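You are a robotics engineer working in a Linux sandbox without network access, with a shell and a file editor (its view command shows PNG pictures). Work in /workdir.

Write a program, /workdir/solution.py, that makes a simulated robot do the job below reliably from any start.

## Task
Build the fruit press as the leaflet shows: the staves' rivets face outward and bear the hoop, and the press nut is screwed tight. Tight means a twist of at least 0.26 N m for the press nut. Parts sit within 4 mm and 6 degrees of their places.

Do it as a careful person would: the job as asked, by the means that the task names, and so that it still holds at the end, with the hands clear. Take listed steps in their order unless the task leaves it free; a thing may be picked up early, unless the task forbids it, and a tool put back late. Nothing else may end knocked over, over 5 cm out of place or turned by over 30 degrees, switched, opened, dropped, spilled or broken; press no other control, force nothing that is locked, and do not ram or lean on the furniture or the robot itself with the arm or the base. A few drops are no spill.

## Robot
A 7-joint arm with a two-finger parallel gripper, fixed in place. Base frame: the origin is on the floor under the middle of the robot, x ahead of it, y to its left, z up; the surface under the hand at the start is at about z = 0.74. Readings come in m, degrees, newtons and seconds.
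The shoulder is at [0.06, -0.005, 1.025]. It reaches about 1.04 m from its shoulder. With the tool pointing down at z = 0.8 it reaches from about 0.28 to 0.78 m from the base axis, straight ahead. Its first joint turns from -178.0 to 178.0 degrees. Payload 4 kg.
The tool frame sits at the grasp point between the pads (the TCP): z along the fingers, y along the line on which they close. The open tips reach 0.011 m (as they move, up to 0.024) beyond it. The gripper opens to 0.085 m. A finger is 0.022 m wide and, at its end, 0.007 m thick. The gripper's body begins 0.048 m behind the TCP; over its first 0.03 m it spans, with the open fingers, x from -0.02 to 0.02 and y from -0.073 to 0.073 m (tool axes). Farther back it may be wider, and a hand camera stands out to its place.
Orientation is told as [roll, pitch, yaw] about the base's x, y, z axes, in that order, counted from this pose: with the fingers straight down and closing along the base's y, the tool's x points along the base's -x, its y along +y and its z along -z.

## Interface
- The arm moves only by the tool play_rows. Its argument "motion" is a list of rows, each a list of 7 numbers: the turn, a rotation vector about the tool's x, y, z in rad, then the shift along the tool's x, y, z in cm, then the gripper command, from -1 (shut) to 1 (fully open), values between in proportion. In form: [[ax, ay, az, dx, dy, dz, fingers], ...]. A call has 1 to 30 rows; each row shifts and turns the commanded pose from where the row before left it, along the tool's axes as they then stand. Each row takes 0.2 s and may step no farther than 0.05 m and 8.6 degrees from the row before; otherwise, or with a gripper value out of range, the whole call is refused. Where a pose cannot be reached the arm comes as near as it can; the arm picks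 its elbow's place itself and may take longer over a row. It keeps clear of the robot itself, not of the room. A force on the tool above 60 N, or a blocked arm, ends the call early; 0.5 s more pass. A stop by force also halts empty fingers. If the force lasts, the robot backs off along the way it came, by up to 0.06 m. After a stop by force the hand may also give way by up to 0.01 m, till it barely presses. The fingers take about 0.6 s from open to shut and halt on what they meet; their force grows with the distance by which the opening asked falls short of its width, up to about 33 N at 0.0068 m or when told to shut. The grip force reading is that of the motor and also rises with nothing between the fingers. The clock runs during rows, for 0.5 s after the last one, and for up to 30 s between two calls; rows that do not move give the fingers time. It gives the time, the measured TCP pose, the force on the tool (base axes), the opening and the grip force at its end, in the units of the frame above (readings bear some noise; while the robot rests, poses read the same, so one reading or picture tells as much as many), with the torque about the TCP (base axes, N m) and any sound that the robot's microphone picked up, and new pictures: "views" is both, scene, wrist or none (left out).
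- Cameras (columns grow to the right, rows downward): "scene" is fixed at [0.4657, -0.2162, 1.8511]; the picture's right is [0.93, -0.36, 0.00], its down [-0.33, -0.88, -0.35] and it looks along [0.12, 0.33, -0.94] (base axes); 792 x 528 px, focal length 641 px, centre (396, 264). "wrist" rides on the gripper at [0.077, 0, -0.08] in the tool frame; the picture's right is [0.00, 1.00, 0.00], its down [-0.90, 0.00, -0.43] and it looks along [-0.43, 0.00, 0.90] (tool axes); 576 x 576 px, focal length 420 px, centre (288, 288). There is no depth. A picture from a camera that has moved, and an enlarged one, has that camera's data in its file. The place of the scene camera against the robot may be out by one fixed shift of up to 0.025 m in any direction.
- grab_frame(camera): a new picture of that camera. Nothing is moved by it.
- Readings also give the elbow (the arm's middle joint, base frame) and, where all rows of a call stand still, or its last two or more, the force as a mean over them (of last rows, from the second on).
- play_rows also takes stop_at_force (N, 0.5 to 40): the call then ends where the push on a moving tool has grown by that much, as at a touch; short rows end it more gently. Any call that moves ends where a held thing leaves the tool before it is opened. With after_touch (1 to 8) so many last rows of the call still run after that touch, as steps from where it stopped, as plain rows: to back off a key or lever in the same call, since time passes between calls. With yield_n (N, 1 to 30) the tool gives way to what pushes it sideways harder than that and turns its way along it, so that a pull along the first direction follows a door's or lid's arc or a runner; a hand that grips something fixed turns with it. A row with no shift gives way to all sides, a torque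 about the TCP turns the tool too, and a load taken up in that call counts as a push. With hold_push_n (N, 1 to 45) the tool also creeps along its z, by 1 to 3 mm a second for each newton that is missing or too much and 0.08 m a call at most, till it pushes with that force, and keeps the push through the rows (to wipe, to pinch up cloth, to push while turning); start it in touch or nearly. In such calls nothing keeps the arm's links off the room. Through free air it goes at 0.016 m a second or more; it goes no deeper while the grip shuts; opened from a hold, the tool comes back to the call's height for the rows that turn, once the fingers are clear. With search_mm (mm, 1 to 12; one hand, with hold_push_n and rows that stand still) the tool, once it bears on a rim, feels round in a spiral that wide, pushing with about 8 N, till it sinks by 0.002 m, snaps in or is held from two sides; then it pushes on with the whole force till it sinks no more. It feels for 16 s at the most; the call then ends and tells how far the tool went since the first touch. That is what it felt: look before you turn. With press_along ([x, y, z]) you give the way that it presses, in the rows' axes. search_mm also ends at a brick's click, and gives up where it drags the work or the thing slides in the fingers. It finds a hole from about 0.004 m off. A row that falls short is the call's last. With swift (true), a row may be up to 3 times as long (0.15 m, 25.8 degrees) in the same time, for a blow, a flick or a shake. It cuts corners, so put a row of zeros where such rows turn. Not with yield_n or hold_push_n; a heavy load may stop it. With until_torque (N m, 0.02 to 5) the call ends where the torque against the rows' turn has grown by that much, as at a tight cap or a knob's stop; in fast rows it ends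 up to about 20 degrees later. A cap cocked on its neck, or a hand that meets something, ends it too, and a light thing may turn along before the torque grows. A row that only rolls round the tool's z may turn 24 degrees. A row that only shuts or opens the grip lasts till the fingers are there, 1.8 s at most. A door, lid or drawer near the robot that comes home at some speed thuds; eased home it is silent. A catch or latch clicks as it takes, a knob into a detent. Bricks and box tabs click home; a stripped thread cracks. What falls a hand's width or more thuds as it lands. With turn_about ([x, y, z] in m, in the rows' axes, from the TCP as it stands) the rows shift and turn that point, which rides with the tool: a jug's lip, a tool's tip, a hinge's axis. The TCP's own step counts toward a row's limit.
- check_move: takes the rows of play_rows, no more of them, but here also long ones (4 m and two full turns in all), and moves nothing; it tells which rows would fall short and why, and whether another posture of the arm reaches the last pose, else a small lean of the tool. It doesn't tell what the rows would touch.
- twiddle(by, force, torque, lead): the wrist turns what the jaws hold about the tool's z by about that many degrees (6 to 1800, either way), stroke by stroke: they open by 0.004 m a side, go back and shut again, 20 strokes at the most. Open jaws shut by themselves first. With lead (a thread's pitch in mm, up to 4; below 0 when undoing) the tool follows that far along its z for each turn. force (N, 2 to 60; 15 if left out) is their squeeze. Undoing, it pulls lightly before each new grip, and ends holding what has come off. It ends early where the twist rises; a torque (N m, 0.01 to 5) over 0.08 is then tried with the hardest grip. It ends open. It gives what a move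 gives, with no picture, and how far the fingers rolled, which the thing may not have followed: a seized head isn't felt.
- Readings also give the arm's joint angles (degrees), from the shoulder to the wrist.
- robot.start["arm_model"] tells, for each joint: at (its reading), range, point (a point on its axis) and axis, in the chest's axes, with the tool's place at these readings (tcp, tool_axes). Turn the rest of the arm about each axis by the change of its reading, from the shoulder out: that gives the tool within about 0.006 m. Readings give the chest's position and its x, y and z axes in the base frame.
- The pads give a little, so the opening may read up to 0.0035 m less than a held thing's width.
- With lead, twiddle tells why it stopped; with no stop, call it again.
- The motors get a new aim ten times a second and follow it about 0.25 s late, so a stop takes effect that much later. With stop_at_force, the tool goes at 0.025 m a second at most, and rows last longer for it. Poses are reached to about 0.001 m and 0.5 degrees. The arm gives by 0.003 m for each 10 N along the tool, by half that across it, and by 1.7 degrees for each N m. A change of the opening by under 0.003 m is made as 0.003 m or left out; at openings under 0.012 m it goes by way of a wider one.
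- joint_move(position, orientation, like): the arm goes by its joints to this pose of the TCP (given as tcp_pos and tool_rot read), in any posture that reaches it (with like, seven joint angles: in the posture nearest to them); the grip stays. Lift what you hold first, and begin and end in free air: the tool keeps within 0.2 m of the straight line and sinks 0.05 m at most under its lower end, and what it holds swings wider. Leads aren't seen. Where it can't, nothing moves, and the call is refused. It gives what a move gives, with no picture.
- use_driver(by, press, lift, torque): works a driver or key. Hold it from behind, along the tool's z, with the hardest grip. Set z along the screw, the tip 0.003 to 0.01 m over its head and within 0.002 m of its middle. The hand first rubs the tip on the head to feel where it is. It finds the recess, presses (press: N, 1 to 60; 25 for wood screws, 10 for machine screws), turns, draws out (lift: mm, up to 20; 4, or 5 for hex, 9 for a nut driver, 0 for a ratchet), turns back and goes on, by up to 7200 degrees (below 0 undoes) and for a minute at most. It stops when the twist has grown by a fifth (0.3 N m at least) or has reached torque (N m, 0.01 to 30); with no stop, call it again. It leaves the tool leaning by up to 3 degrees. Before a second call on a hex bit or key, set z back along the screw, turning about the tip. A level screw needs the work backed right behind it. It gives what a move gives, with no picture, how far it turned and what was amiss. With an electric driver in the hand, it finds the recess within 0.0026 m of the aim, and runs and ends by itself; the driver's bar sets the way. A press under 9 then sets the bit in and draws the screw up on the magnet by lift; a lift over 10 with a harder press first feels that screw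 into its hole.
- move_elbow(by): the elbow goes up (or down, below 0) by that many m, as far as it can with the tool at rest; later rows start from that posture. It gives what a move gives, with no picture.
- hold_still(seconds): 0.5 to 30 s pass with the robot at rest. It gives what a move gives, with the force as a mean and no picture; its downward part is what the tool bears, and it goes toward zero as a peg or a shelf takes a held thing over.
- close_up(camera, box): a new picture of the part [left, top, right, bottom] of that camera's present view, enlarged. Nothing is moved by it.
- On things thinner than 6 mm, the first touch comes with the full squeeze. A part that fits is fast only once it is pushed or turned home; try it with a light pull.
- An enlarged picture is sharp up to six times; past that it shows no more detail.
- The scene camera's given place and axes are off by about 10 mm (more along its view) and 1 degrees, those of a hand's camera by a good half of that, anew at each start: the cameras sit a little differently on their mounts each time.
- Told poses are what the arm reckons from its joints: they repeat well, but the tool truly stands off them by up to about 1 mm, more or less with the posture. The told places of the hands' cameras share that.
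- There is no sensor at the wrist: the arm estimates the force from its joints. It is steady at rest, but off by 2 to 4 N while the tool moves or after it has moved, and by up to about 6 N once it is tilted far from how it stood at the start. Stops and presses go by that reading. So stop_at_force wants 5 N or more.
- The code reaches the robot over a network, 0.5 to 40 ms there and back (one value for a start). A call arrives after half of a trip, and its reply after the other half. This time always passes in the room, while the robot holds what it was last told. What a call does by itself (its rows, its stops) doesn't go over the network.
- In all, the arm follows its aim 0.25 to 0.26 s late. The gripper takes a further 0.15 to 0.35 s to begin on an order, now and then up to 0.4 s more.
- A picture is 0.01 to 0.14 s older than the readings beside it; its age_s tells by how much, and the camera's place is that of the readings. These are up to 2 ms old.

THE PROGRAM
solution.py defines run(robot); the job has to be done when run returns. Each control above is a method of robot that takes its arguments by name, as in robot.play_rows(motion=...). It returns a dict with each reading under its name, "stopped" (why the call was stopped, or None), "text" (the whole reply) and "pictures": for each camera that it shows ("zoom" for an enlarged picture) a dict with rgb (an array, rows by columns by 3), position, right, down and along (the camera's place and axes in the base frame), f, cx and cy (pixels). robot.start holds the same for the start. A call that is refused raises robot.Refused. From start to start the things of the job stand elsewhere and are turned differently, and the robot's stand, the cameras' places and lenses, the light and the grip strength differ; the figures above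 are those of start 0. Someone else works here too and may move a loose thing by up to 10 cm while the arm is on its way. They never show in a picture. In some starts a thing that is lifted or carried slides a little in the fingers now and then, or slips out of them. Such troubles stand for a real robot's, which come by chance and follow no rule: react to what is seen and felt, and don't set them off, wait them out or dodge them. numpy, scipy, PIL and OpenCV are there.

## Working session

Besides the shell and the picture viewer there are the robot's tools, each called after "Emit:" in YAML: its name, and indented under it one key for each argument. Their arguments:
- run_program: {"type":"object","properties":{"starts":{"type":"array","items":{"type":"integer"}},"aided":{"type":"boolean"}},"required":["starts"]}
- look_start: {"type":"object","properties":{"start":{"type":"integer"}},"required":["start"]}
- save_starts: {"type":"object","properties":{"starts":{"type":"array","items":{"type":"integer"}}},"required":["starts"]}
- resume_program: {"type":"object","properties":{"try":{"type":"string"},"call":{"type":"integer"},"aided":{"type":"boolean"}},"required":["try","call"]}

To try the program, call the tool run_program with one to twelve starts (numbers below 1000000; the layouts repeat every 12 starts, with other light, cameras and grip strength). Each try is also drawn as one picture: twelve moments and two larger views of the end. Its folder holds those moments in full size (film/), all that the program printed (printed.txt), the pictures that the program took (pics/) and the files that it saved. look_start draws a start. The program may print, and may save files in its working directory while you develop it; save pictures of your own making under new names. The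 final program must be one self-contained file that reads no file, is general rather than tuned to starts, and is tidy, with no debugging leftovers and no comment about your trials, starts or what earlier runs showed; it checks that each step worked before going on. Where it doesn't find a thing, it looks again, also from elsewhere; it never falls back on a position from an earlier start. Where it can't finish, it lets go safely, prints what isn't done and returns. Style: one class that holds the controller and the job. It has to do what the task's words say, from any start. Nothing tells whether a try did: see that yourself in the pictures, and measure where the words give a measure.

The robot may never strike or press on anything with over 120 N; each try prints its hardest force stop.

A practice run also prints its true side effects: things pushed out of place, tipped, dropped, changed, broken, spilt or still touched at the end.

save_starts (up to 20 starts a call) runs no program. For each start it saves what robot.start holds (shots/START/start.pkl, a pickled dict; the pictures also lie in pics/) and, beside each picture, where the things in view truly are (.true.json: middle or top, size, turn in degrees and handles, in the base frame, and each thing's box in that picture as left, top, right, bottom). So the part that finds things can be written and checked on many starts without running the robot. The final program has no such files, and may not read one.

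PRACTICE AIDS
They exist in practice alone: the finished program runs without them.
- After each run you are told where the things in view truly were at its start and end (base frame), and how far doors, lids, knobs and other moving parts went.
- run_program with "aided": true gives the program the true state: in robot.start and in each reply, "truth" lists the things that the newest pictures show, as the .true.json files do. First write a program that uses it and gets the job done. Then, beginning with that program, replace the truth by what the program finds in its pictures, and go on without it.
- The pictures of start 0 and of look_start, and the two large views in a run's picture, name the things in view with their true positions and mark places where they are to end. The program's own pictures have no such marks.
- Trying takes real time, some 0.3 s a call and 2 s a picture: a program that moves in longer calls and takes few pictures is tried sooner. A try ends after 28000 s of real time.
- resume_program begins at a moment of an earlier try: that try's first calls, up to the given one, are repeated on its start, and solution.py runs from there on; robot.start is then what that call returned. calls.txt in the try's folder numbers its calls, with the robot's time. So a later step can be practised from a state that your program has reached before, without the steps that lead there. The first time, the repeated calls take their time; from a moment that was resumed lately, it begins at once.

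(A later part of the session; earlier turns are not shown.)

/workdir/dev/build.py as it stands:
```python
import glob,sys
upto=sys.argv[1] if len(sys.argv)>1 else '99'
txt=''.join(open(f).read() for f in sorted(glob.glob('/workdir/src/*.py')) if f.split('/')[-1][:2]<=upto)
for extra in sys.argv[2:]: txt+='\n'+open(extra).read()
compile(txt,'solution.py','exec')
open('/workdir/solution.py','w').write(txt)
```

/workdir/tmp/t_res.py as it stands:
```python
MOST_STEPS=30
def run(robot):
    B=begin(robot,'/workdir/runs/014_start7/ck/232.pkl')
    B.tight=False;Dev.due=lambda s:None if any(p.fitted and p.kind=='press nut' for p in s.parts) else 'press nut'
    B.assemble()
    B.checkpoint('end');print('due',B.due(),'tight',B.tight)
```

```bash
cd /workdir; cat dev/harness.py; cat dev/t2.py; cat dev/res.sh
```

```text
import fcntl,ctypes,resource,time,pickle,traceback,os
def dumpview(v): return dict(rgb=v.rgb,f=v.f,centre=v.centre,eye=v.eye,tool=getattr(v,'tool',None),hand=vars(v.hand),grey=v.grey)
def undumpview(v):
    w=make_view(dict(rgb=v['rgb'],f=v['f'],cx=v['centre'][0]+.5,cy=v['centre'][1]+.5),v['eye'],Record(**v['hand']),v['grey']);w.tool=v['tool'];return w
class Spy:
    def __init__(s,robot,n=0): s.robot=robot;s.start=robot.start;s.Refused=robot.Refused;s.n=n;s.pics=0;s.truth=[]
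    def __getattr__(s,name):
        def f(**k):
            t0=time.time();r=getattr(s.robot,name)(**k);s.n+=1;SPENT[name]=SPENT.get(name,0)+time.time()-t0
            if r.get('truth'): s.truth=r['truth']
            if r.get('pictures'): s.pics+=1
            if name=='hold_still' and abs(r['moment'][2])>.4: LOG('   hold Mz',r['moment'][2])
            if name=='play_rows':
                LOG(f"   #{s.n} r{len(k['motion'])} {' '.join(f'{a[:6]}={b}' for a,b in k.items() if a!='motion')} t{r['clock']} F{r['wrist_force']} Mz{r['moment'][2]} w{r['width']*1000:.1f} z{r['tcp_pos'][2]} {(r['stopped'] or '')[:70]} {r.get('sound') or ''}")
            return r
        return f
def LOG(*a):
    with open('log.txt','a') as f: print(*a,file=f)
def mm(v): return np.round(np.asarray(v)*1000,1).tolist()
def dtw(A,B):
    t=twist_between(A,B);return f'{np.round(np.degrees(t[:3]),1).tolist()} {mm(t[3:])}'
class Dev(PressBuilder):
    def light_state(s):
        d={k:v for k,v in vars(s).items() if k not in('robot','views','reading')}
        d['reading']={k:v for k,v in s.reading.items() if k not in('pictures','truth')}
        d['parts']=[Record(**{**vars(p),'views':[],'is_held':p is s.held}) for p in s.parts];d['missing']=[Record(**{**vars(p),'views':[]}) for p in s.missing];d['held']=None
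        d['surroundings']=shape(cloud=s.surroundings.cloud.astype(np.float32))
        return d
    def checkpoint(s,tag=''):
        d=s.light_state();os.makedirs('ck',exist_ok=True)
        for p,q in zip(s.parts,d['parts']):
            for v in p.views[:6]:
                if not hasattr(v,'file'):
                    v.file=os.path.abspath(f'ck/v{s.robot.n}_{id(v)}.pkl');pickle.dump(dumpview(v),open(v.file,'wb'))
                q.views.append(v.file)
        d['n']=s.robot.n;pickle.dump(d,open(f'ck/{s.robot.n}.pkl','wb'));LOG(f'CHECKPOINT {s.robot.n} {tag} clock {s.reading["clock"]} real {time.time()-T0:.0f} cpu {time.process_time():.0f} rss {resource.getrusage(0).ru_maxrss//1024} { {k[:4]:round(v) for k,v in SPENT.items()} }')
    def snap(s,box=None):
        v=super().snap(box)
        if s.parts and KEEP:
            os.makedirs('ck',exist_ok=True);d=s.light_state();d['surroundings']=shape();pickle.dump((dumpview(v),d,s.robot.truth),open(f'ck/p{s.robot.n}.pkl','wb'))
        return v
    def confirm(s,part,view,*a):
        T=part.T
        try: super().confirm(part,view,*a)
        finally: LOG(f'  p{s.robot.n} confirm {part.kind} credit {part.credit:.2f} {dtw(T,part.T)}',part.signs.round(1) if part.kind=='stave' else '')
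    def measure_hold(s,view):
        T=s.held.in_hand;super().measure_hold(view);LOG(f'  p{s.robot.n} hold credit {s.held.credit:.2f} {dtw(T,s.held.in_hand)}')
    def sight(s,site,view):
        T=super().sight(site,view);LOG(f'  p{s.robot.n} sight {mm(T[:3,3]-site.T[:3,3])}');return T
    def bring(s,T,height,step,force=None):
        h=super().bring(T,height,step,force);LOG(f'  bring {height*1000:.1f} -> {dtw(T,s.held.T)}');return h
    def take_stock(s,views,centre,reach):
        n=[p for p in s.parts];os.makedirs('ck',exist_ok=True)
        for v in views:
            v.file=os.path.abspath(f'ck/v{s.robot.n}_{id(v)}.pkl');pickle.dump(dumpview(v),open(v.file,'wb'))
        pickle.dump(([v.file for v in views],centre,reach,s.light_state()),open(f'ck/s{s.robot.n}.pkl','wb'))
        with open('/tmp/stock.lock','w') as lock:
            fcntl.flock(lock,fcntl.LOCK_EX);super().take_stock(views,centre,reach);ctypes.CDLL('libc.so.6').malloc_trim(0)
        LOG(f'  stock s{s.robot.n} {len(views)} views; new',[(p.kind[:5],round(float(p.credit),2),np.round(1000*apply(inv(s.press),p.T[:3,3])).astype(int).tolist(),int(p.sure),int(p.fitted)) for p in s.parts if not any(p is q for q in n)],'lacking',{k:v for k,v in s.lacking().items() if v})
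    def make(s,m):
        if m.way=='push': t=f"push {mm(m.slide@s.press[:3,:3])} l{np.degrees(lean(-(m.part.T@m.grasp)[:3,2])):.0f}"
        else:
            a,b=m.part.T@m.grasp,m.target.T@m.grasp
            t=f"{m.part.kind}>{m.target.name} {m.way} c{m.cost:.1f} w{m.width*1000:.0f} g{m.gap*1000:.0f} l{np.degrees(lean(-a[:3,2])):.0f}/{np.degrees(lean(-b[:3,2])):.0f} sure {m.part.sure} to {mm(apply(inv(s.press),m.target.T[:3,3]))}"
        s.checkpoint();LOG('MOVE',t,'from',mm(apply(inv(s.press),m.part.T[:3,3])))
        super().make(m)
    def advance(s):
        try: return super().advance()
        except Exception as e:
            LOG('TROUBLE',s.robot.n,repr(e))
            if not isinstance(e,(RuntimeError,s.robot.Refused)): LOG(traceback.format_exc())
            raise
    def screw(s,n): s.checkpoint();LOG('SCREW',mm(n.T[2,3]-s.press[2,3]));super().screw(n)
    def search(s,p): s.checkpoint();LOG('SEARCH',p.kind,p.searches,mm(apply(inv(s.press),p.T[:3,3])));super().search(p)
    def inspect(s,p): s.checkpoint();LOG('INSPECT',p.signs.round(1),mm(apply(inv(s.press),p.T[:3,3])));super().inspect(p)
    def review(s):
        s.checkpoint();P=[p for p in s.parts if p.fitted];super().review()
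        LOG('REVIEW',[(p.kind[:2],round(float(p.credit),2),int(p.fitted),round(float(p.signs[0]-p.signs[1:].max()),1))+min([(round(1000*float(apart(p.T,T)[0]),1),round(float(np.degrees(min(apart(p.T,T@R)[1] for R in likenesses(p.kind,120)))),1)) for T in seats_of(p.kind,s.press)]) for p in P])
    def refuge(s): s.checkpoint();r=super().refuge();LOG('REFUGE',r.name,mm(apply(inv(s.press),r.T[:3,3])));return r
    def next_move(s,parts,*a):
        t=time.process_time();m=super().next_move(parts,*a)
        if not m: s.checkpoint();LOG('NOMOVE',[p.kind for p in parts],round(time.process_time()-t))
        return m
def restore(d,robot=None):
    B=Dev.__new__(Dev);B.__dict__.update(d);B.views=[];B.robot=robot;B.surroundings=shape(cloud=B.surroundings.cloud.astype(float))
    cache={}
    for p in B.parts:
        for f in p.views:
            if f not in cache: cache[f]=undumpview(pickle.load(open(f,'rb')));cache[f].file=f
        p.views=[cache[f] for f in p.views]
        if p.is_held: B.held=p
    return B
def begin(robot,path=None):
    if path is None: return Dev(Spy(robot))
    d=pickle.load(open(path,'rb'));return restore(d,Spy(robot,d['n']))
SPENT={};T0=time.time();KEEP=True
def run(robot):
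    B=begin(robot);B.build();B.checkpoint('end')
# res.sh RUN CALL [STEPS] [python to run first] : build a dev solution that resumes from a checkpoint
cd /workdir; d=$(ls -d runs/$1*); 
cat > tmp/t_res.py <<EOT
MOST_STEPS=${3:-110}
def run(robot):
    B=begin(robot,'/workdir/$d/ck/$2.pkl')
    $4
    B.build();B.checkpoint('end')
EOT
python3 dev/build.py 99 dev/harness.py tmp/t_res.py; echo $d
```

```bash
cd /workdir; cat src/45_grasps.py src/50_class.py
```

```text
# ---------------------------------------------------------------- grasps
# A grasp is a line along which the hand comes in. Its pose has the fingertips level with an anchor in the part;
# the depth is how far they go on past it.

DEPTHS = np.arange(-12, 37) * MM
WIDE_GAP, NARROW_GAP = 7 * MM, 3.5 * MM
STEEPEST, STANDOFF, RUN_UP = rad(68), 0.07, 4 * MM


def pinch(width, anchors, xs, zs, cost=0.0, at=np.eye(4)):
    """A way to close on a part along the y axis of the frame at; xs and zs span the patch that the pads can touch."""
    patch = np.stack(np.meshgrid(spread(*xs, 2.0), [0], spread(*zs, 1.5)), -1).reshape(-1, 3)
    return Record(width=width * MM, anchors=[np.array([x, 0, z]) * MM for x, z in anchors], patch=patch * MM, cost=cost, at=at)


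def all_round(width, heights, zs, sideways=(0,)):
    return [pinch(width, itertools.product(sideways, heights), (0, 0), zs, at=turn(Z, k * np.pi / 12)) for k in range(12)]


PINCHES = {
    'drain tube': all_round(26, (-32, -16, 0, 16, 32), (-42, 42)),
    'stave': [pinch(30, [(0, z) for z in (-44, -30, -15, 0, 15, 30, 44)], (-3, 3), (-53, 53), at=turn(Z, np.pi / 2)),
              pinch(9, [(0, z) for z in (-44, -20, 0, 44)], (-13, 13), (-53, 53))]
             + [pinch(7, [(0, 0)], (0, 0), (-3, 3), 2.0, frame(RIVET, Y, X) @ turn(Z, k * np.pi / 6)) for k in range(6)],
    'hoop': [pinch(12, [(side * 86, 0), (side * 90, 0)], sorted((side * 73, side * 96)), (-7, 7)) for side in (-1, 1)]
            + [pinch(4, [(0, 0)], (-8, 8), (-9, 9), 1.0, turn(Z, k * np.pi / 6) @ shift(y=70.2 * MM)) for k in range(12)],
    'plate': all_round(32, (4, 10), (-4, 16)),
    'block': [pinch(54, [(0, z) for z in (-8, 0, 8)], (-9, 9), (-16, 16), at=turn(Z, np.pi / 2)),
              pinch(22, [(x, z) for x in (-14, 0, 14) for z in (-8, 0, 8)], (-25, 25), (-16, 16)),
              pinch(36, [(0, z) for z in (-14, 0, 14)], (-9, 9), (-25, 25), at=frame((0, 0, 0), X, Y))],
    'thrust disc': all_round(58, (0,), (-6, 6), (-5, 0, 5)),
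    'washer': all_round(36, (0,), (-1.5, 1.5), (-5, 0, 5)),
    'press nut': all_round(32, (0, 8), (-15, 15))
                 + [pinch(10, [(side * 31, 0)], sorted((side * 17, side * 46)), (0, 0), 1.0, shift(z=NUT_BAR) @ turn(X, k * np.pi / 12))
                    for side in (-1, 1) for k in range(12)],
}


@functools.cache
def hand_front(width, gap):
    """For each mm of the tool's x and y, how far ahead the hand reaches, with a margin, as it closes from this gap."""
    spots = np.stack(np.meshgrid(np.arange(-110, 111), np.arange(-110, 111), [0], indexing='ij'), -1)[:, :, 0] * MM
    front = np.full(spots.shape[:2], -9.0)
    margins = np.array([1.4, 1.4, 2, 2, 2] * 2 + [4] * 7) * MM
    for opening in spread(width + 4.4 * MM, width + 2 * gap, 3 * MM):
        hand = hand_at(opening)
        for box, margin in zip(hand.boxes, margins):
            axes = box[3:12].reshape(3, 3)
            start, way = (spots - box[:3]) @ axes.T, axes[:, 2] + 1e-9
            a, b = (-box[12:] - margin - start) / way, (box[12:] + margin - start) / way
            enter, leave = np.minimum(a, b).max(-1), np.maximum(a, b).min(-1)
            front = np.maximum(front, np.where(enter < leave, leave + fingertip(width) - fingertip(opening), -9))
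    for drum in hand.drums:
        front = np.maximum(front, np.where(np.linalg.norm(spots, axis=-1) < drum[7] + 6 * MM, drum[2] + drum[6] + 6 * MM, -9))
    return front


@functools.cache
def hand_corners(width):
    """The corners of the hand as it closes on this width, with some room round those behind the fingers."""
    points = np.concatenate([corners(hand_at(width + 2 * gap)) for gap in (0, WIDE_GAP)])
    return points + np.outer(points[:, 2] < -0.04, 4 * MM * Z)


def free_depth(local, width, gap):
    """How far the hand can go on along its axis before it comes too near the points, given in the tool's frame."""
    cells = np.clip(np.rint(local[:, :2] / MM).astype(int) + 110, 0, 220)
    return (local[:, 2] - hand_front(width, gap)[cells[:, 0], cells[:, 1]]).min(initial=9.0)


def hold_costs(patch, middle, tip):
    """How poor the hold is at each depth, for a patch and the part's middle given in the tool's frame."""
    patch = patch[np.abs(patch[:, 0]) < 11 * MM][:, ::2]
    past = tip + DEPTHS[:, None] - patch[:, 1]
    inside = np.minimum(np.minimum(past, 34 * MM - past), 11 * MM - np.abs(patch[:, 0]))
    share = (inside > 0) / np.maximum((inside > 0).sum(1, keepdims=True), 1)
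    centre = share @ patch
    radius = (share * np.linalg.norm(patch - centre[:, None], axis=2)).sum(1)
    bite, lever = inside.max(1, initial=0), np.linalg.norm(centre - middle[::2], axis=1)
    on_pad = np.abs(tip + DEPTHS - centre[:, 1] - 12 * MM)
    cost = 2 * MM / (radius + MM) * (1 + lever / (50 * MM)) + 5 * np.exp(-bite / (2 * MM)) + on_pad / (60 * MM)
    return np.where(bite > 1.2 * MM, cost, np.inf)


def grasp_table(kind, rows):
    """Poses in the part's frame, widths and costs at each depth of those grasps that the part itself leaves room for."""
    for grasp, width, costs in rows:
        costs[DEPTHS > free_depth(apply(inv(grasp), SHAPES[kind].cloud), width, WIDE_GAP)] = np.inf
    rows = [row for row in rows if row[2].min() < 6]
    return Record(poses=np.reshape([r[0] for r in rows], (-1, 4, 4)), widths=[r[1] for r in rows], costs=np.reshape([r[2] for r in rows], (-1, len(DEPTHS))))


@functools.cache
def grasps_of(kind):
    """The grasps that hold a part in a known way."""
    rows = []
    for p in PINCHES[kind]:
        for anchor, flip, k in itertools.product(p.anchors, (0, np.pi), range(24)):
            local = shift(*anchor) @ turn(Y, k * np.pi / 12) @ turn(Z, flip) @ shift(z=-fingertip(p.width))
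            costs = hold_costs(apply(inv(local), p.patch), inv(p.at @ local)[:3, 3], fingertip(p.width))
            rows.append((p.at @ local, p.width, p.cost + costs))
    return grasp_table(kind, rows)


def level_jaws(at, azimuth, slant):
    """The tool's pose at a point, with its jaws level and its axis leaning by the slant."""
    return pose(at) @ turn(Z, azimuth) @ pose(axes=DOWN) @ turn(Y, slant)


def rough_grasps(kind, T, widest):
    """Grasps with level jaws that take a part as it happens to lie, and may turn it as they close."""
    skin, rows = apply(T, SHAPES[kind].cloud), []
    anchors = apply(T, [z * Z for z in ((-0.03, 0, 0.03) if kind in ('stave', 'drain tube') else (0,))])
    for anchor, k, slant in itertools.product(anchors, range(36), rad([-50, -35, -20, 0, 20, 35, 50])):
        G = level_jaws(anchor, k * np.pi / 18, slant)
        local = apply(inv(G), skin)
        lane = np.abs(local[:, 0]) < 13 * MM
        across = local[lane, 1]
        width = np.round(np.ptp(across) / (2 * MM)) * 2 * MM
        if width <= min(widest, FULL_OPENING - 2 * WIDE_GAP):
            lower_side = min(skin[lane][side > side.max() - 3 * MM, 2].mean() for side in (across, -across))
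            below = DEPTHS * np.cos(slant) + 11 * MM * abs(np.sin(slant)) + min(lower_side - anchor[2] + MM, 0)
            costs = width / 0.03 + np.linalg.norm(anchor - T[:3, 3]) / 0.06 + 3 * np.exp(-below / (4 * MM)) + below / 0.1
            rows.append((inv(T) @ G @ shift(0, across.min() + np.ptp(across) / 2, -fingertip(width)), width, np.where(below > 2.4 * MM, costs, np.inf)))
    return grasp_table(kind, rows)


def pushed(T, way, offset, far):
    """The pose of a part after a push this way; one that is offset to the left of the middle swings it about its other end."""
    if not offset:
        return shift(*way * far) @ T
    pivot = T[:3, 3] - np.sign(offset) * 0.05 * np.cross(Z, way)
    return shift(*pivot) @ turn(Z, -np.arctan(far / (offset + np.sign(offset) * 0.05))) @ shift(*-pivot) @ T


def pushing_poses(kind, T, after, way, offset):
    """Poses, the better ones first, from which the shut fingertips can push a part from T to after, with a short run-up."""
    skin, left = apply(T, SHAPES[kind].cloud), np.cross(Z, way)
    ahead = np.where(np.abs((skin - T[:3, 3]) @ left - offset) < 8 * MM, (skin - T[:3, 3]) @ way, 1)
    spot = T[:3, 3] + way * ahead.min() + left * offset
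    top = min(apply(P, SHAPES[kind].cloud[ahead < ahead.min() + 5 * MM])[:, 2].max() for P in (T, after))
    heights = (min(top - 7 * MM, skin[:, 2].min() + 8 * MM), top - 3 * MM)
    for oblique, height, slant, k in itertools.product((0, 0.5), heights, rad([0, 20, -20, 40, -40]), range(4)):
        tool = level_jaws((*spot[:2], height + 11 * MM * abs(np.sin(slant))), heading(way) + (k + oblique) * np.pi / 2, slant) @ shift(z=-fingertip(0))
        while distances(apply(inv(tool), skin), hand_at(0)).min() < RUN_UP:
            tool = shift(*-way * MM) @ tool
        yield tool


# ---------------------------------------------------------------- where parts go

# Height of each part's middle when it is set down in the press (the nut on the start of the thread), and the height at which its underside first meets what guides it.
SEATS = {'drain tube': (20.5, 154), 'stave': (33, 0), 'hoop': (70.5, 88), 'plate': (79, 154), 'block': (93, 82),
         'thrust disc': (117, 154), 'washer': (124.5, 154), 'press nut': (152.7, 154)}
TIGHT_NUT = 141 * MM
TIGHT_TWIST = 0.62
# The nut drags the plate round a little as it becomes tight, so the plate is set down turned the other way.
PLATE_LEAD = rad(2.3)
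# A rough grasp of a stave that is wider than this swings it a long way round.
NARROW_GRASP = 47 * MM
UPSIDE_DOWN = turn(X, np.pi)
ONE_WAY_UP = ('stave', 'plate', 'press nut')
# How parts come to rest on their sides.
LYING = {'stave': [turn(X, np.pi / 2), turn(X, rad(-85.7))], 'drain tube': [turn(X, np.pi / 2)],
         'block': [turn(X, np.pi / 2), turn(Y, np.pi / 2)], 'press nut': [turn(X, np.pi / 2), turn(X, -np.pi / 2)]}


def seats_of(kind, press):
    """The places of this kind of part in the press."""
    middle = press @ shift(z=SEATS[kind][0] * MM)
    if kind == 'stave':
        return [middle @ turn(Z, k * np.pi / 5) @ shift(y=SOCKET_RADIUS) for k in range(10)]
    return [middle @ shift(y=side * 32 * MM) for side in (-1, 1)] if kind == 'block' else [middle]


def likenesses(kind, count=24):
    """The turns under which a part fits its place as well as before."""
    spins = {'stave': 1, 'hoop': 2, 'plate': 2, 'block': 2}.get(kind, count)
    flips = [np.eye(4)] if kind in ONE_WAY_UP else [np.eye(4), UPSIDE_DOWN]
    return [turn(Z, 2 * np.pi * k / spins) @ flip for flip in flips for k in range(spins)]


def underside(kind, T):
    """How far a part reaches below its middle."""
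    return -(SHAPES[kind].cloud @ T[2, :3]).min()


def passable(kind, T, things, poses, room):
    """Whether a part can go from T through the poses and gain this room from the things, other than one that it is seated in."""
    for s in things:
        gap = gap_between(kind, T, s)
        if gap > -5 * MM and any(gap_between(kind, P, s) < min(gap - 1.2 * MM + 0.15 * (P - T)[2, 3], room) for P in poses):
            return False
    return True


def way_out(kind, T, things):
    """The shift after which a part can rise straight up from among the things; None if it is pinned."""
    slants = [bearing(a * np.pi / 4) * np.sin(b) + Z * np.cos(b) for b in rad([30, 60, 82]) for a in range(8)]
    for room, first in itertools.product((3 * MM, 0.5 * MM), [0.012 * Z] + [way * far for far in (0.025, 0.05) for way in slants]):
        moves = [first * share for share in (0.2, 0.4, 0.7, 1)] + [first + z * Z for z in np.arange(0.008, 0.07, 0.008)]
        if passable(kind, T, things, [shift(*move) @ T for move in moves], room):
            return first
    return None


# Where to try a part that does not go in at once: mm along and across the camera's line of sight.
PROBES = [(0, 0), (0, 0), (1.6, 0), (-1.6, 0), (0, 1.3), (0, -1.3), (3.2, 0), (-3.2, 0), (2, 2), (-2, -2), (2, -2), (-2, 2)]
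MOST_STEPS = 150


class PressBuilder:
    """Drives the arm and builds the fruit press."""

    def __init__(self, robot):
        self.robot = robot
        self.arm = arm_of(robot.start)
        self.reading = robot.start
        self.aim = self.tool
        self.fingers = 1.0
        picture = robot.start['pictures']['wrist']
        self.told_axes = self.tool[:3, :3].T @ camera_pose(picture)[:3, :3]
        self.mount = inv(self.tool) @ camera_pose(picture)
        self.press = None
        self.surroundings = shape()
        self.parts = []
        self.held = None
        self.missing = []
        self.mishaps = []
        self.fresh_looks = 6
        self.located = self.reviewed = self.tight = False
        self.views = []
        self.grey = 0.0
        self.settled = True
        self.focal = picture['f'] / picture['cx']

    # ------------------------------------------------------------ moving

    @property
    def tool(self):
        return tool_pose(self.reading)

    @property
    def force(self):
        return np.array(self.reading['wrist_force'])

    def play(self, poses, free=True, **options):
        """Runs through the poses; returns whether all were played. In free air the aim is trimmed to the readings."""
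        for i in range(0, len(poses), 30):
            batch = poses[i:i + 30]
            self.reading, self.settled = self.robot.play_rows(motion=rows_for(self.aim, batch, self.fingers), **options), False
            distance, angle = apart(batch[-1], self.tool)
            if self.reading['stopped'] or distance > 0.015 or angle > rad(3):
                self.aim = self.tool
                return False
            self.aim = batch[-1]
        if free:
            self.aim = nudged(self.aim, 0.25 * twist_between(self.aim, self.tool))
        return True

    def glide(self, T, step=0.03, **options):
        """A straight move."""
        return self.play(between(self.aim, T, step), **options)

    def settle(self):
        if not self.settled:
            self.reading, self.settled = self.robot.hold_still(seconds=0.5), True

    def inch(self, T, step, force=None, **options):
        """A straight move that makes up for how far the arm stands off its aim; returns whether it went all the way."""
        if force:
            options['stop_at_force'] = force
        return self.play(between(self.aim, nudged(T, twist_between(self.tool, self.aim)), step), free=False, **options)

    def set_opening(self, opening):
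        self.fingers = float(np.clip(2 * opening / FULL_OPENING - 1, -1, 1))

    def grip(self, opening):
        self.set_opening(opening)
        self.play([self.aim], free=False)

    def world(self, but=()):
        """Everything that stands still, as one shape."""
        things = [placed(SHAPES[p.kind], p.T) for p in self.parts if p is not self.held and not any(p is b for b in but)]
        return join(placed(PRESS, self.press), self.surroundings, *things)

    def load(self):
        """The solids that move with the tool."""
        hand = join(hand_at(self.reading['width']), hand_at((self.fingers + 1) / 2 * FULL_OPENING))
        return join(hand, placed(only(SHAPES[self.held.kind], 'boxes', 'drums'), self.held.in_hand)) if self.held else hand

    def joints(self, T):
        """The joint angles of the arm's simple model at a pose near the present one."""
        now = rad(self.reading['joint angles'])
        options = postures(self.arm, T, rad(steps(90, 3)))
        if options is None:
            return now
        options = np.r_[options, options * (1, 1, 1, 1, 1, -1, 1) + np.pi * np.array([0, 0, 0, 0, 1, 0, 1])]
        options += np.round((now - options) / (2 * np.pi)) * 2 * np.pi
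        return options[np.argmin(np.linalg.norm(options - now, axis=1))]

    def route(self, start, goal, solids, cloud):
        """Poses along a clear path between two postures, raised at the shoulder as far as needed; None if there is none."""
        first, last = forward(self.arm, start)[0], forward(self.arm, goal)[0]
        ends = [(T, clearance(solids, T, cloud, self.press)) for T in (first, last)]
        for rise, ramp in ((0, 0.3), (0.12, 0.3), (0.24, 0.25), (0.24, 0.08), (0.4, 0.25), (0.4, 0.08), (0.6, 0.12)):
            def at(s):
                along = np.clip((s - 0.6 * (0.3 - ramp)) / (1 - 1.2 * (0.3 - ramp)), 0, 1)
                lift = rise * np.sin(np.pi / 2 * min(1, s / 0.3, (1 - s) / 0.3))
                return forward(self.arm, start + (goal - start) * along - lift * np.eye(7)[1])[0]

            poses, s, gap = [first], 0.0, ends[0][1]
            while s < 1 and len(poses) < 200:
                step = min(1 - s, 0.25)
                while True:
                    T = at(s + step)
                    excess = stride(poses[-1], T, np.clip(gap, 0.012, 0.045))
                    if excess <= 1:
                        break
                    step *= 0.93 / excess
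                s, gap = s + step, clearance(solids, T, cloud, self.press)
                poses.append(T)
                if gap < min([0.028] + [g - 0.002 + 0.15 * apart(T, end)[0] for end, g in ends]):
                    break
            else:
                if s >= 1:
                    return poses[1:]
        return None

    def escapes(self, T, solids, cloud):
        """Short straight ways from a pose into open space, each as a list of poses, the handiest first."""
        here, gap = posture(self.arm, T, LEAST_SPARE)[0], clearance(solids, T, cloud, self.press)
        ways = [(max(0.028 - gap, 0), [T])]
        for move in (0.035 * Z, -0.04 * T[:3, 2], 0.07 * Z, -0.08 * T[:3, 2], 0.12 * Z):
            poses = between(T, shift(*move) @ T, 0.018)
            gaps, there = [clearance(solids, P, cloud, self.press) for P in poses], posture(self.arm, poses[-1])[0]
            if there is not None and (here is None or effort(here, there) < 1.2) and min(gaps) > min(gap - 3 * MM, 0.012):
                ways.append((max(0.028 - gaps[-1], 0) + 0.05 * np.linalg.norm(move), [T] + poses))
        return [poses for _, poses in sorted(ways, key=lambda way: way[0])]

    def path(self, T):
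        """Poses along a clear path from the present aim to T."""
        solids, cloud = self.load(), self.world().cloud
        ways = list(itertools.product(*[enumerate(self.escapes(end, solids, cloud)) for end in (self.aim, T)]))
        for (_, out), (_, back) in sorted(ways, key=lambda pair: pair[0][0] + pair[1][0])[:10]:
            poses = self.route(self.joints(out[-1]), posture(self.arm, back[-1], LEAST_SPARE)[0], solids, cloud)
            if poses:
                return out[1:] + between(out[-1], poses[0], 0.048, rad(8.5)) + poses[1:] + back[-2::-1]
        raise RuntimeError('there is no clear path')

    def travel(self, T):
        """Goes to a pose by a clear path."""
        if posture(self.arm, T, LEAST_SPARE)[0] is None:
            raise RuntimeError('a pose is out of reach')
        for _ in range(3):
            if self.play(self.path(T)):
                return
            if self.held:
                self.check_grip()
            if self.reading['stopped']:
                raise RuntimeError('the arm was stopped: ' + str(self.reading['stopped']))
        raise RuntimeError('the arm falls short of a pose')

    def reachable(self, T, solids, cloud, margin):
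        return posture(self.arm, T, LEAST_SPARE)[0] is not None and clearance(solids, T, cloud, self.press, margin + MM) >= margin

    # ------------------------------------------------------------ looking

    def snap(self, box=None):
        """A wrist picture, or an enlarged part of it."""
        self.settle()
        if box is None:
            picture = self.robot.grab_frame(camera='wrist')['pictures']['wrist']
        else:
            picture = self.robot.close_up(camera='wrist', box=box)['pictures']['zoom']
        tool = pose(self.reading['tcp_pos'], camera_pose(picture)[:3, :3] @ self.told_axes.T)
        view = make_view(picture, tool @ self.mount, placed(hand_in_view(self.reading['width']), tool), self.grey)
        view.tool = tool
        return view

    def viewpoint(self, target, distance, azimuth, slant, roll):
        """The tool pose that shows the target, above the fingers in the picture, from this direction."""
        out = bearing(azimuth) * np.sin(slant) + Z * np.cos(slant)
        eye = frame(target + out * distance, -out, bearing(azimuth - np.pi / 2)) @ turn(Z, roll) @ turn(X, rad(-9))
        return eye @ inv(self.mount)

    def visit(self, poses):
        """Goes to each pose that can be reached, the nearest first, and yields there."""
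        left = [(T, posture(self.arm, T, LEAST_SPARE)[0]) for T in poses]
        while left:
            now = rad(self.reading['joint angles'])
            T, _ = left.pop(int(np.argmin([effort(now, q) for _, q in left])))
            try:
                self.travel(T)
            except RuntimeError:
                continue
            yield T

    def choose_views(self, points, aims, distance, count, slants=(30,), blockers=None, known=(), faces=None):
        """Up to count viewpoints that, with the known views, show the points from as many sides as can be.

        faces are the directions in which the points look, if they lie on flat faces."""
        sides = np.array([bearing(a) for a in np.arange(8) * np.pi / 4])

        def worth(eye):
            local = apply(inv(eye), points)
            u, v = (local[:, :2] / np.maximum(local[:, 2:], 1e-3) * self.focal).T
            seen = (np.abs(u) < 0.92) & (v > -0.92) & ((v < 0.15) | ((v < 0.75) & (np.abs(u) < 0.35)))
            if blockers is not None:
                seen &= ~hidden(points, eye[:3, 3], blockers)
            out = eye[:3, 3] - points
            sharp = np.minimum(distance / np.linalg.norm(out, axis=1), 1) ** 2
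            if faces is not None:
                sharp *= np.clip(dot(unit(out), faces) / 0.3, 0.05, 1)
            return (seen * sharp)[:, None] * np.clip(0.25 + unit(out) @ sides.T / 0.5, 0.1, 1)

        options = []
        for aim, azimuth, slant, roll in itertools.product(aims, np.arange(10) * np.pi / 5, slants, np.arange(4) * np.pi / 2):
            T = self.viewpoint(aim, distance, azimuth, rad(slant), roll)
            q, strain = posture(self.arm, T)
            if q is not None and strain < 1.2:
                options.append((T, q, worth(T @ self.mount)))
        solids, cloud = self.load(), self.world().cloud
        have = sum((worth(view.eye) for view in known), np.zeros((len(points), 8)))
        chosen, postures_so_far = [], [rad(self.reading['joint angles'])]
        while options and len(chosen) < count:
            gains = [(np.exp(-have) * (1 - np.exp(-w))).sum() / (1 + 0.12 * min(effort(q, p) for p in postures_so_far)) for _, q, w in options]
            for i in np.argsort(gains)[::-1]:
                T, q, w = options[i]
                options[i] = None
                if clearance(solids, T, cloud, self.press) > 0.03:
                    chosen.append(T)
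                    postures_so_far.append(q)
                    have = have + w
                    break
            options = [option for option in options if option is not None]
        return chosen

    def locate_press(self):
        """Finds the press and, from several views of it, the wrist camera's true place on the hand."""
        picture = self.robot.start['pictures']['scene']
        scene = make_view(picture, camera_pose(picture))
        guesses = red_places(scene, TABLE_GUESS + 0.05) + [0.6 * bearing(a) + Z * (TABLE_GUESS + 0.05) for a in rad([0, 30, -30, 60, -60])]
        for guess in guesses:
            self.press = shift(guess[0], guess[1], TABLE_GUESS - TABLE)
            self.surroundings = unexplored(self.press)
            for _ in self.visit(self.choose_views(self.press[None, :3, 3], [self.press[:3, 3]], 0.48, 1, (15, 25))):
                view = self.snap()
                ring, found = find_ring(view, self.press, 0.14)
                if found > 0.6 and self.measure_press(ring):
                    return True
        return False

    def measure_press(self, ring):
        self.press = pose(ring[:3, 3]) @ turn(Z, heading(ring[:3, 0]))
        self.surroundings = unexplored(self.press)
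        centre, solids, cloud = self.press[:3, 3], self.load(), self.world().cloud
        back, poses = heading(-centre), []
        for azimuth, slant, roll in ((0, 40, 180), (-70, 32, 180), (70, 32, 180), (100, 32, 0), (-100, 32, 0), (180, 18, 0), (30, 30, 0)):
            options = [self.viewpoint(centre, d, back + rad(azimuth), rad(slant - less), rad(roll)) for d in (0.36, 0.41) for less in (0, 12)]
            poses += [T for T in options if self.reachable(T, solids, cloud, 0.03)][:1]
        views, rings, wide = [], [], []
        for _ in self.visit(poses):
            wide.append(self.snap())
            view = self.snap(zoom_box(wide[-1], centre, 0.115))
            ring, found = find_ring(view, self.press, 0.028)
            if found > 0.6:
                views.append(view)
                rings.append(ring)
        if len(views) < 4:
            return False
        T, mount = rough_mount(views, rings, self.mount)
        T, mount = calibrate(RING, T, views, mount, (3, 2.5, 2, 1.5, 1.2, 1, 0.8))
        for view in wide:
            view.eye = view.tool @ mount
        turns = [T @ turn(Z, k * np.pi / 5) for k in range(10)]
        T = max(turns, key=lambda T: rate(join(RACKS, BOARD_EDGE), T, wide, np.zeros((1, 6)), 1.5 * MM)[0])
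        self.press, self.mount = calibrate(PRESS, T, views + wide, mount, (1.5, 1.2, 1, 0.8, 0.7))
        self.views = wide
        return all(fit(RING, self.press, [view], (0.8,), give=[1e-5] * 6)[1] > 0.7 for view in views)

    def survey(self):
        """Takes pictures of the board and the table round it from many sides, and finds in them what is missing."""
        points = apply(self.press, [(x, y, BOARD) for x in steps(0.55, 0.05) for y in steps(0.25, 0.05) + 0.04 if x < 0.05 or (y < 0.2 and round(x / 0.05) % 2)])
        aims = apply(self.press, [(x, y, BOARD) for x in steps(0.45, 0.15) for y in (-0.1, 0.04, 0.18)])
        views, self.views = self.views, []
        views += [self.snap() for _ in self.visit(self.choose_views(points, aims, 0.40, 22 - len(views), known=views))]
        self.grey = board_tint(views, self.press)
        for view in views:
            view.grey = self.grey
        picture = self.robot.grab_frame(camera='scene')['pictures']['scene']
        scene = make_view(picture, camera_pose(picture))
        scene.grey = board_tint([scene], self.press)
        self.surroundings = backdrop(views + [scene], self.press)
        self.take_stock(views, apply(self.press, (0, 0.06, 0)), (0.62, 0.28))

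    def look_round(self, centre, radius, count):
        """Takes pictures of a spot from several sides and brings what is known of the parts there up to date."""
        points = centre + radius * np.array([(x, y, 0) for x in steps(0.8, 0.4) for y in steps(0.8, 0.4)])
        poses = self.choose_views(points, [centre], 0.22 + radius, count, (20, 35, 50), self.world())
        self.take_stock([self.snap() for _ in self.visit(poses)], centre, (radius + 0.03, radius + 0.03))

    def inspect(self, stave):
        """Looks at a stave's faces till it is sure where the rivet is."""
        stave.inspected, blockers = True, join(self.world([stave]), placed(SLAT, stave.T))
        open_ways = stave.signs > stave.signs[0] - 3
        heads, faces = rivet_places(stave.T)[open_ways], np.array([stave.T @ flip for flip in FLIPS])[open_ways, :3, 1]
        for _ in self.visit(self.choose_views(heads, [stave.T[:3, 3]], 0.25, 4, (15, 30, 50), blockers, faces=faces)):
            self.confirm(stave, self.snap())
            if stave.sure:
                return

    def lacking(self):
        return {kind: count - sum(p.kind == kind for p in self.parts) for kind, count in COUNTS.items()}

    def lose(self, part):
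        """Takes a part off the list of those whose places are known."""
        self.parts = [p for p in self.parts if p is not part]
        self.missing.append(part)
        self.held = None if part is self.held else self.held

    def take_stock(self, views, centre, reach):
        """Checks the loose parts round the centre against new views, and looks in them for the parts that are lacking."""
        for part in list(self.parts):
            if not part.fitted and (np.abs(self.press[:3, :2].T @ (part.T[:3, 3] - centre)) < reach).all():
                seen = candidate(part.kind, part.T, views, self.world([part]))
                if seen.credit > 0.45 and len(seen.views) > 2:
                    part.T, part.views = seen.T, seen.views[:6]
                elif len(showing(views, part.T[:3, 3])) > 2:
                    self.lose(part)
        hints = self.missing + [Record(kind=p.kind, T=T) for p in self.missing if p.kind == self.due() != 'stave' for T in self.seats(p.kind)]
        found = detect(views, self.press, self.world(), self.lacking(), centre, reach, hints)
        for part in found:
            former = min([p for p in self.missing if p.kind == part.kind], key=lambda p: apart(p.T, part.T)[0], default=None)
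            if former:
                self.missing = [p for p in self.missing if p is not former]
                part.moves, part.setbacks = former.moves, former.setbacks
            part.fitted, part.views = self.in_place(part), part.views[:6]
        self.parts += found
        for view in views:
            view.maps.clear()
```

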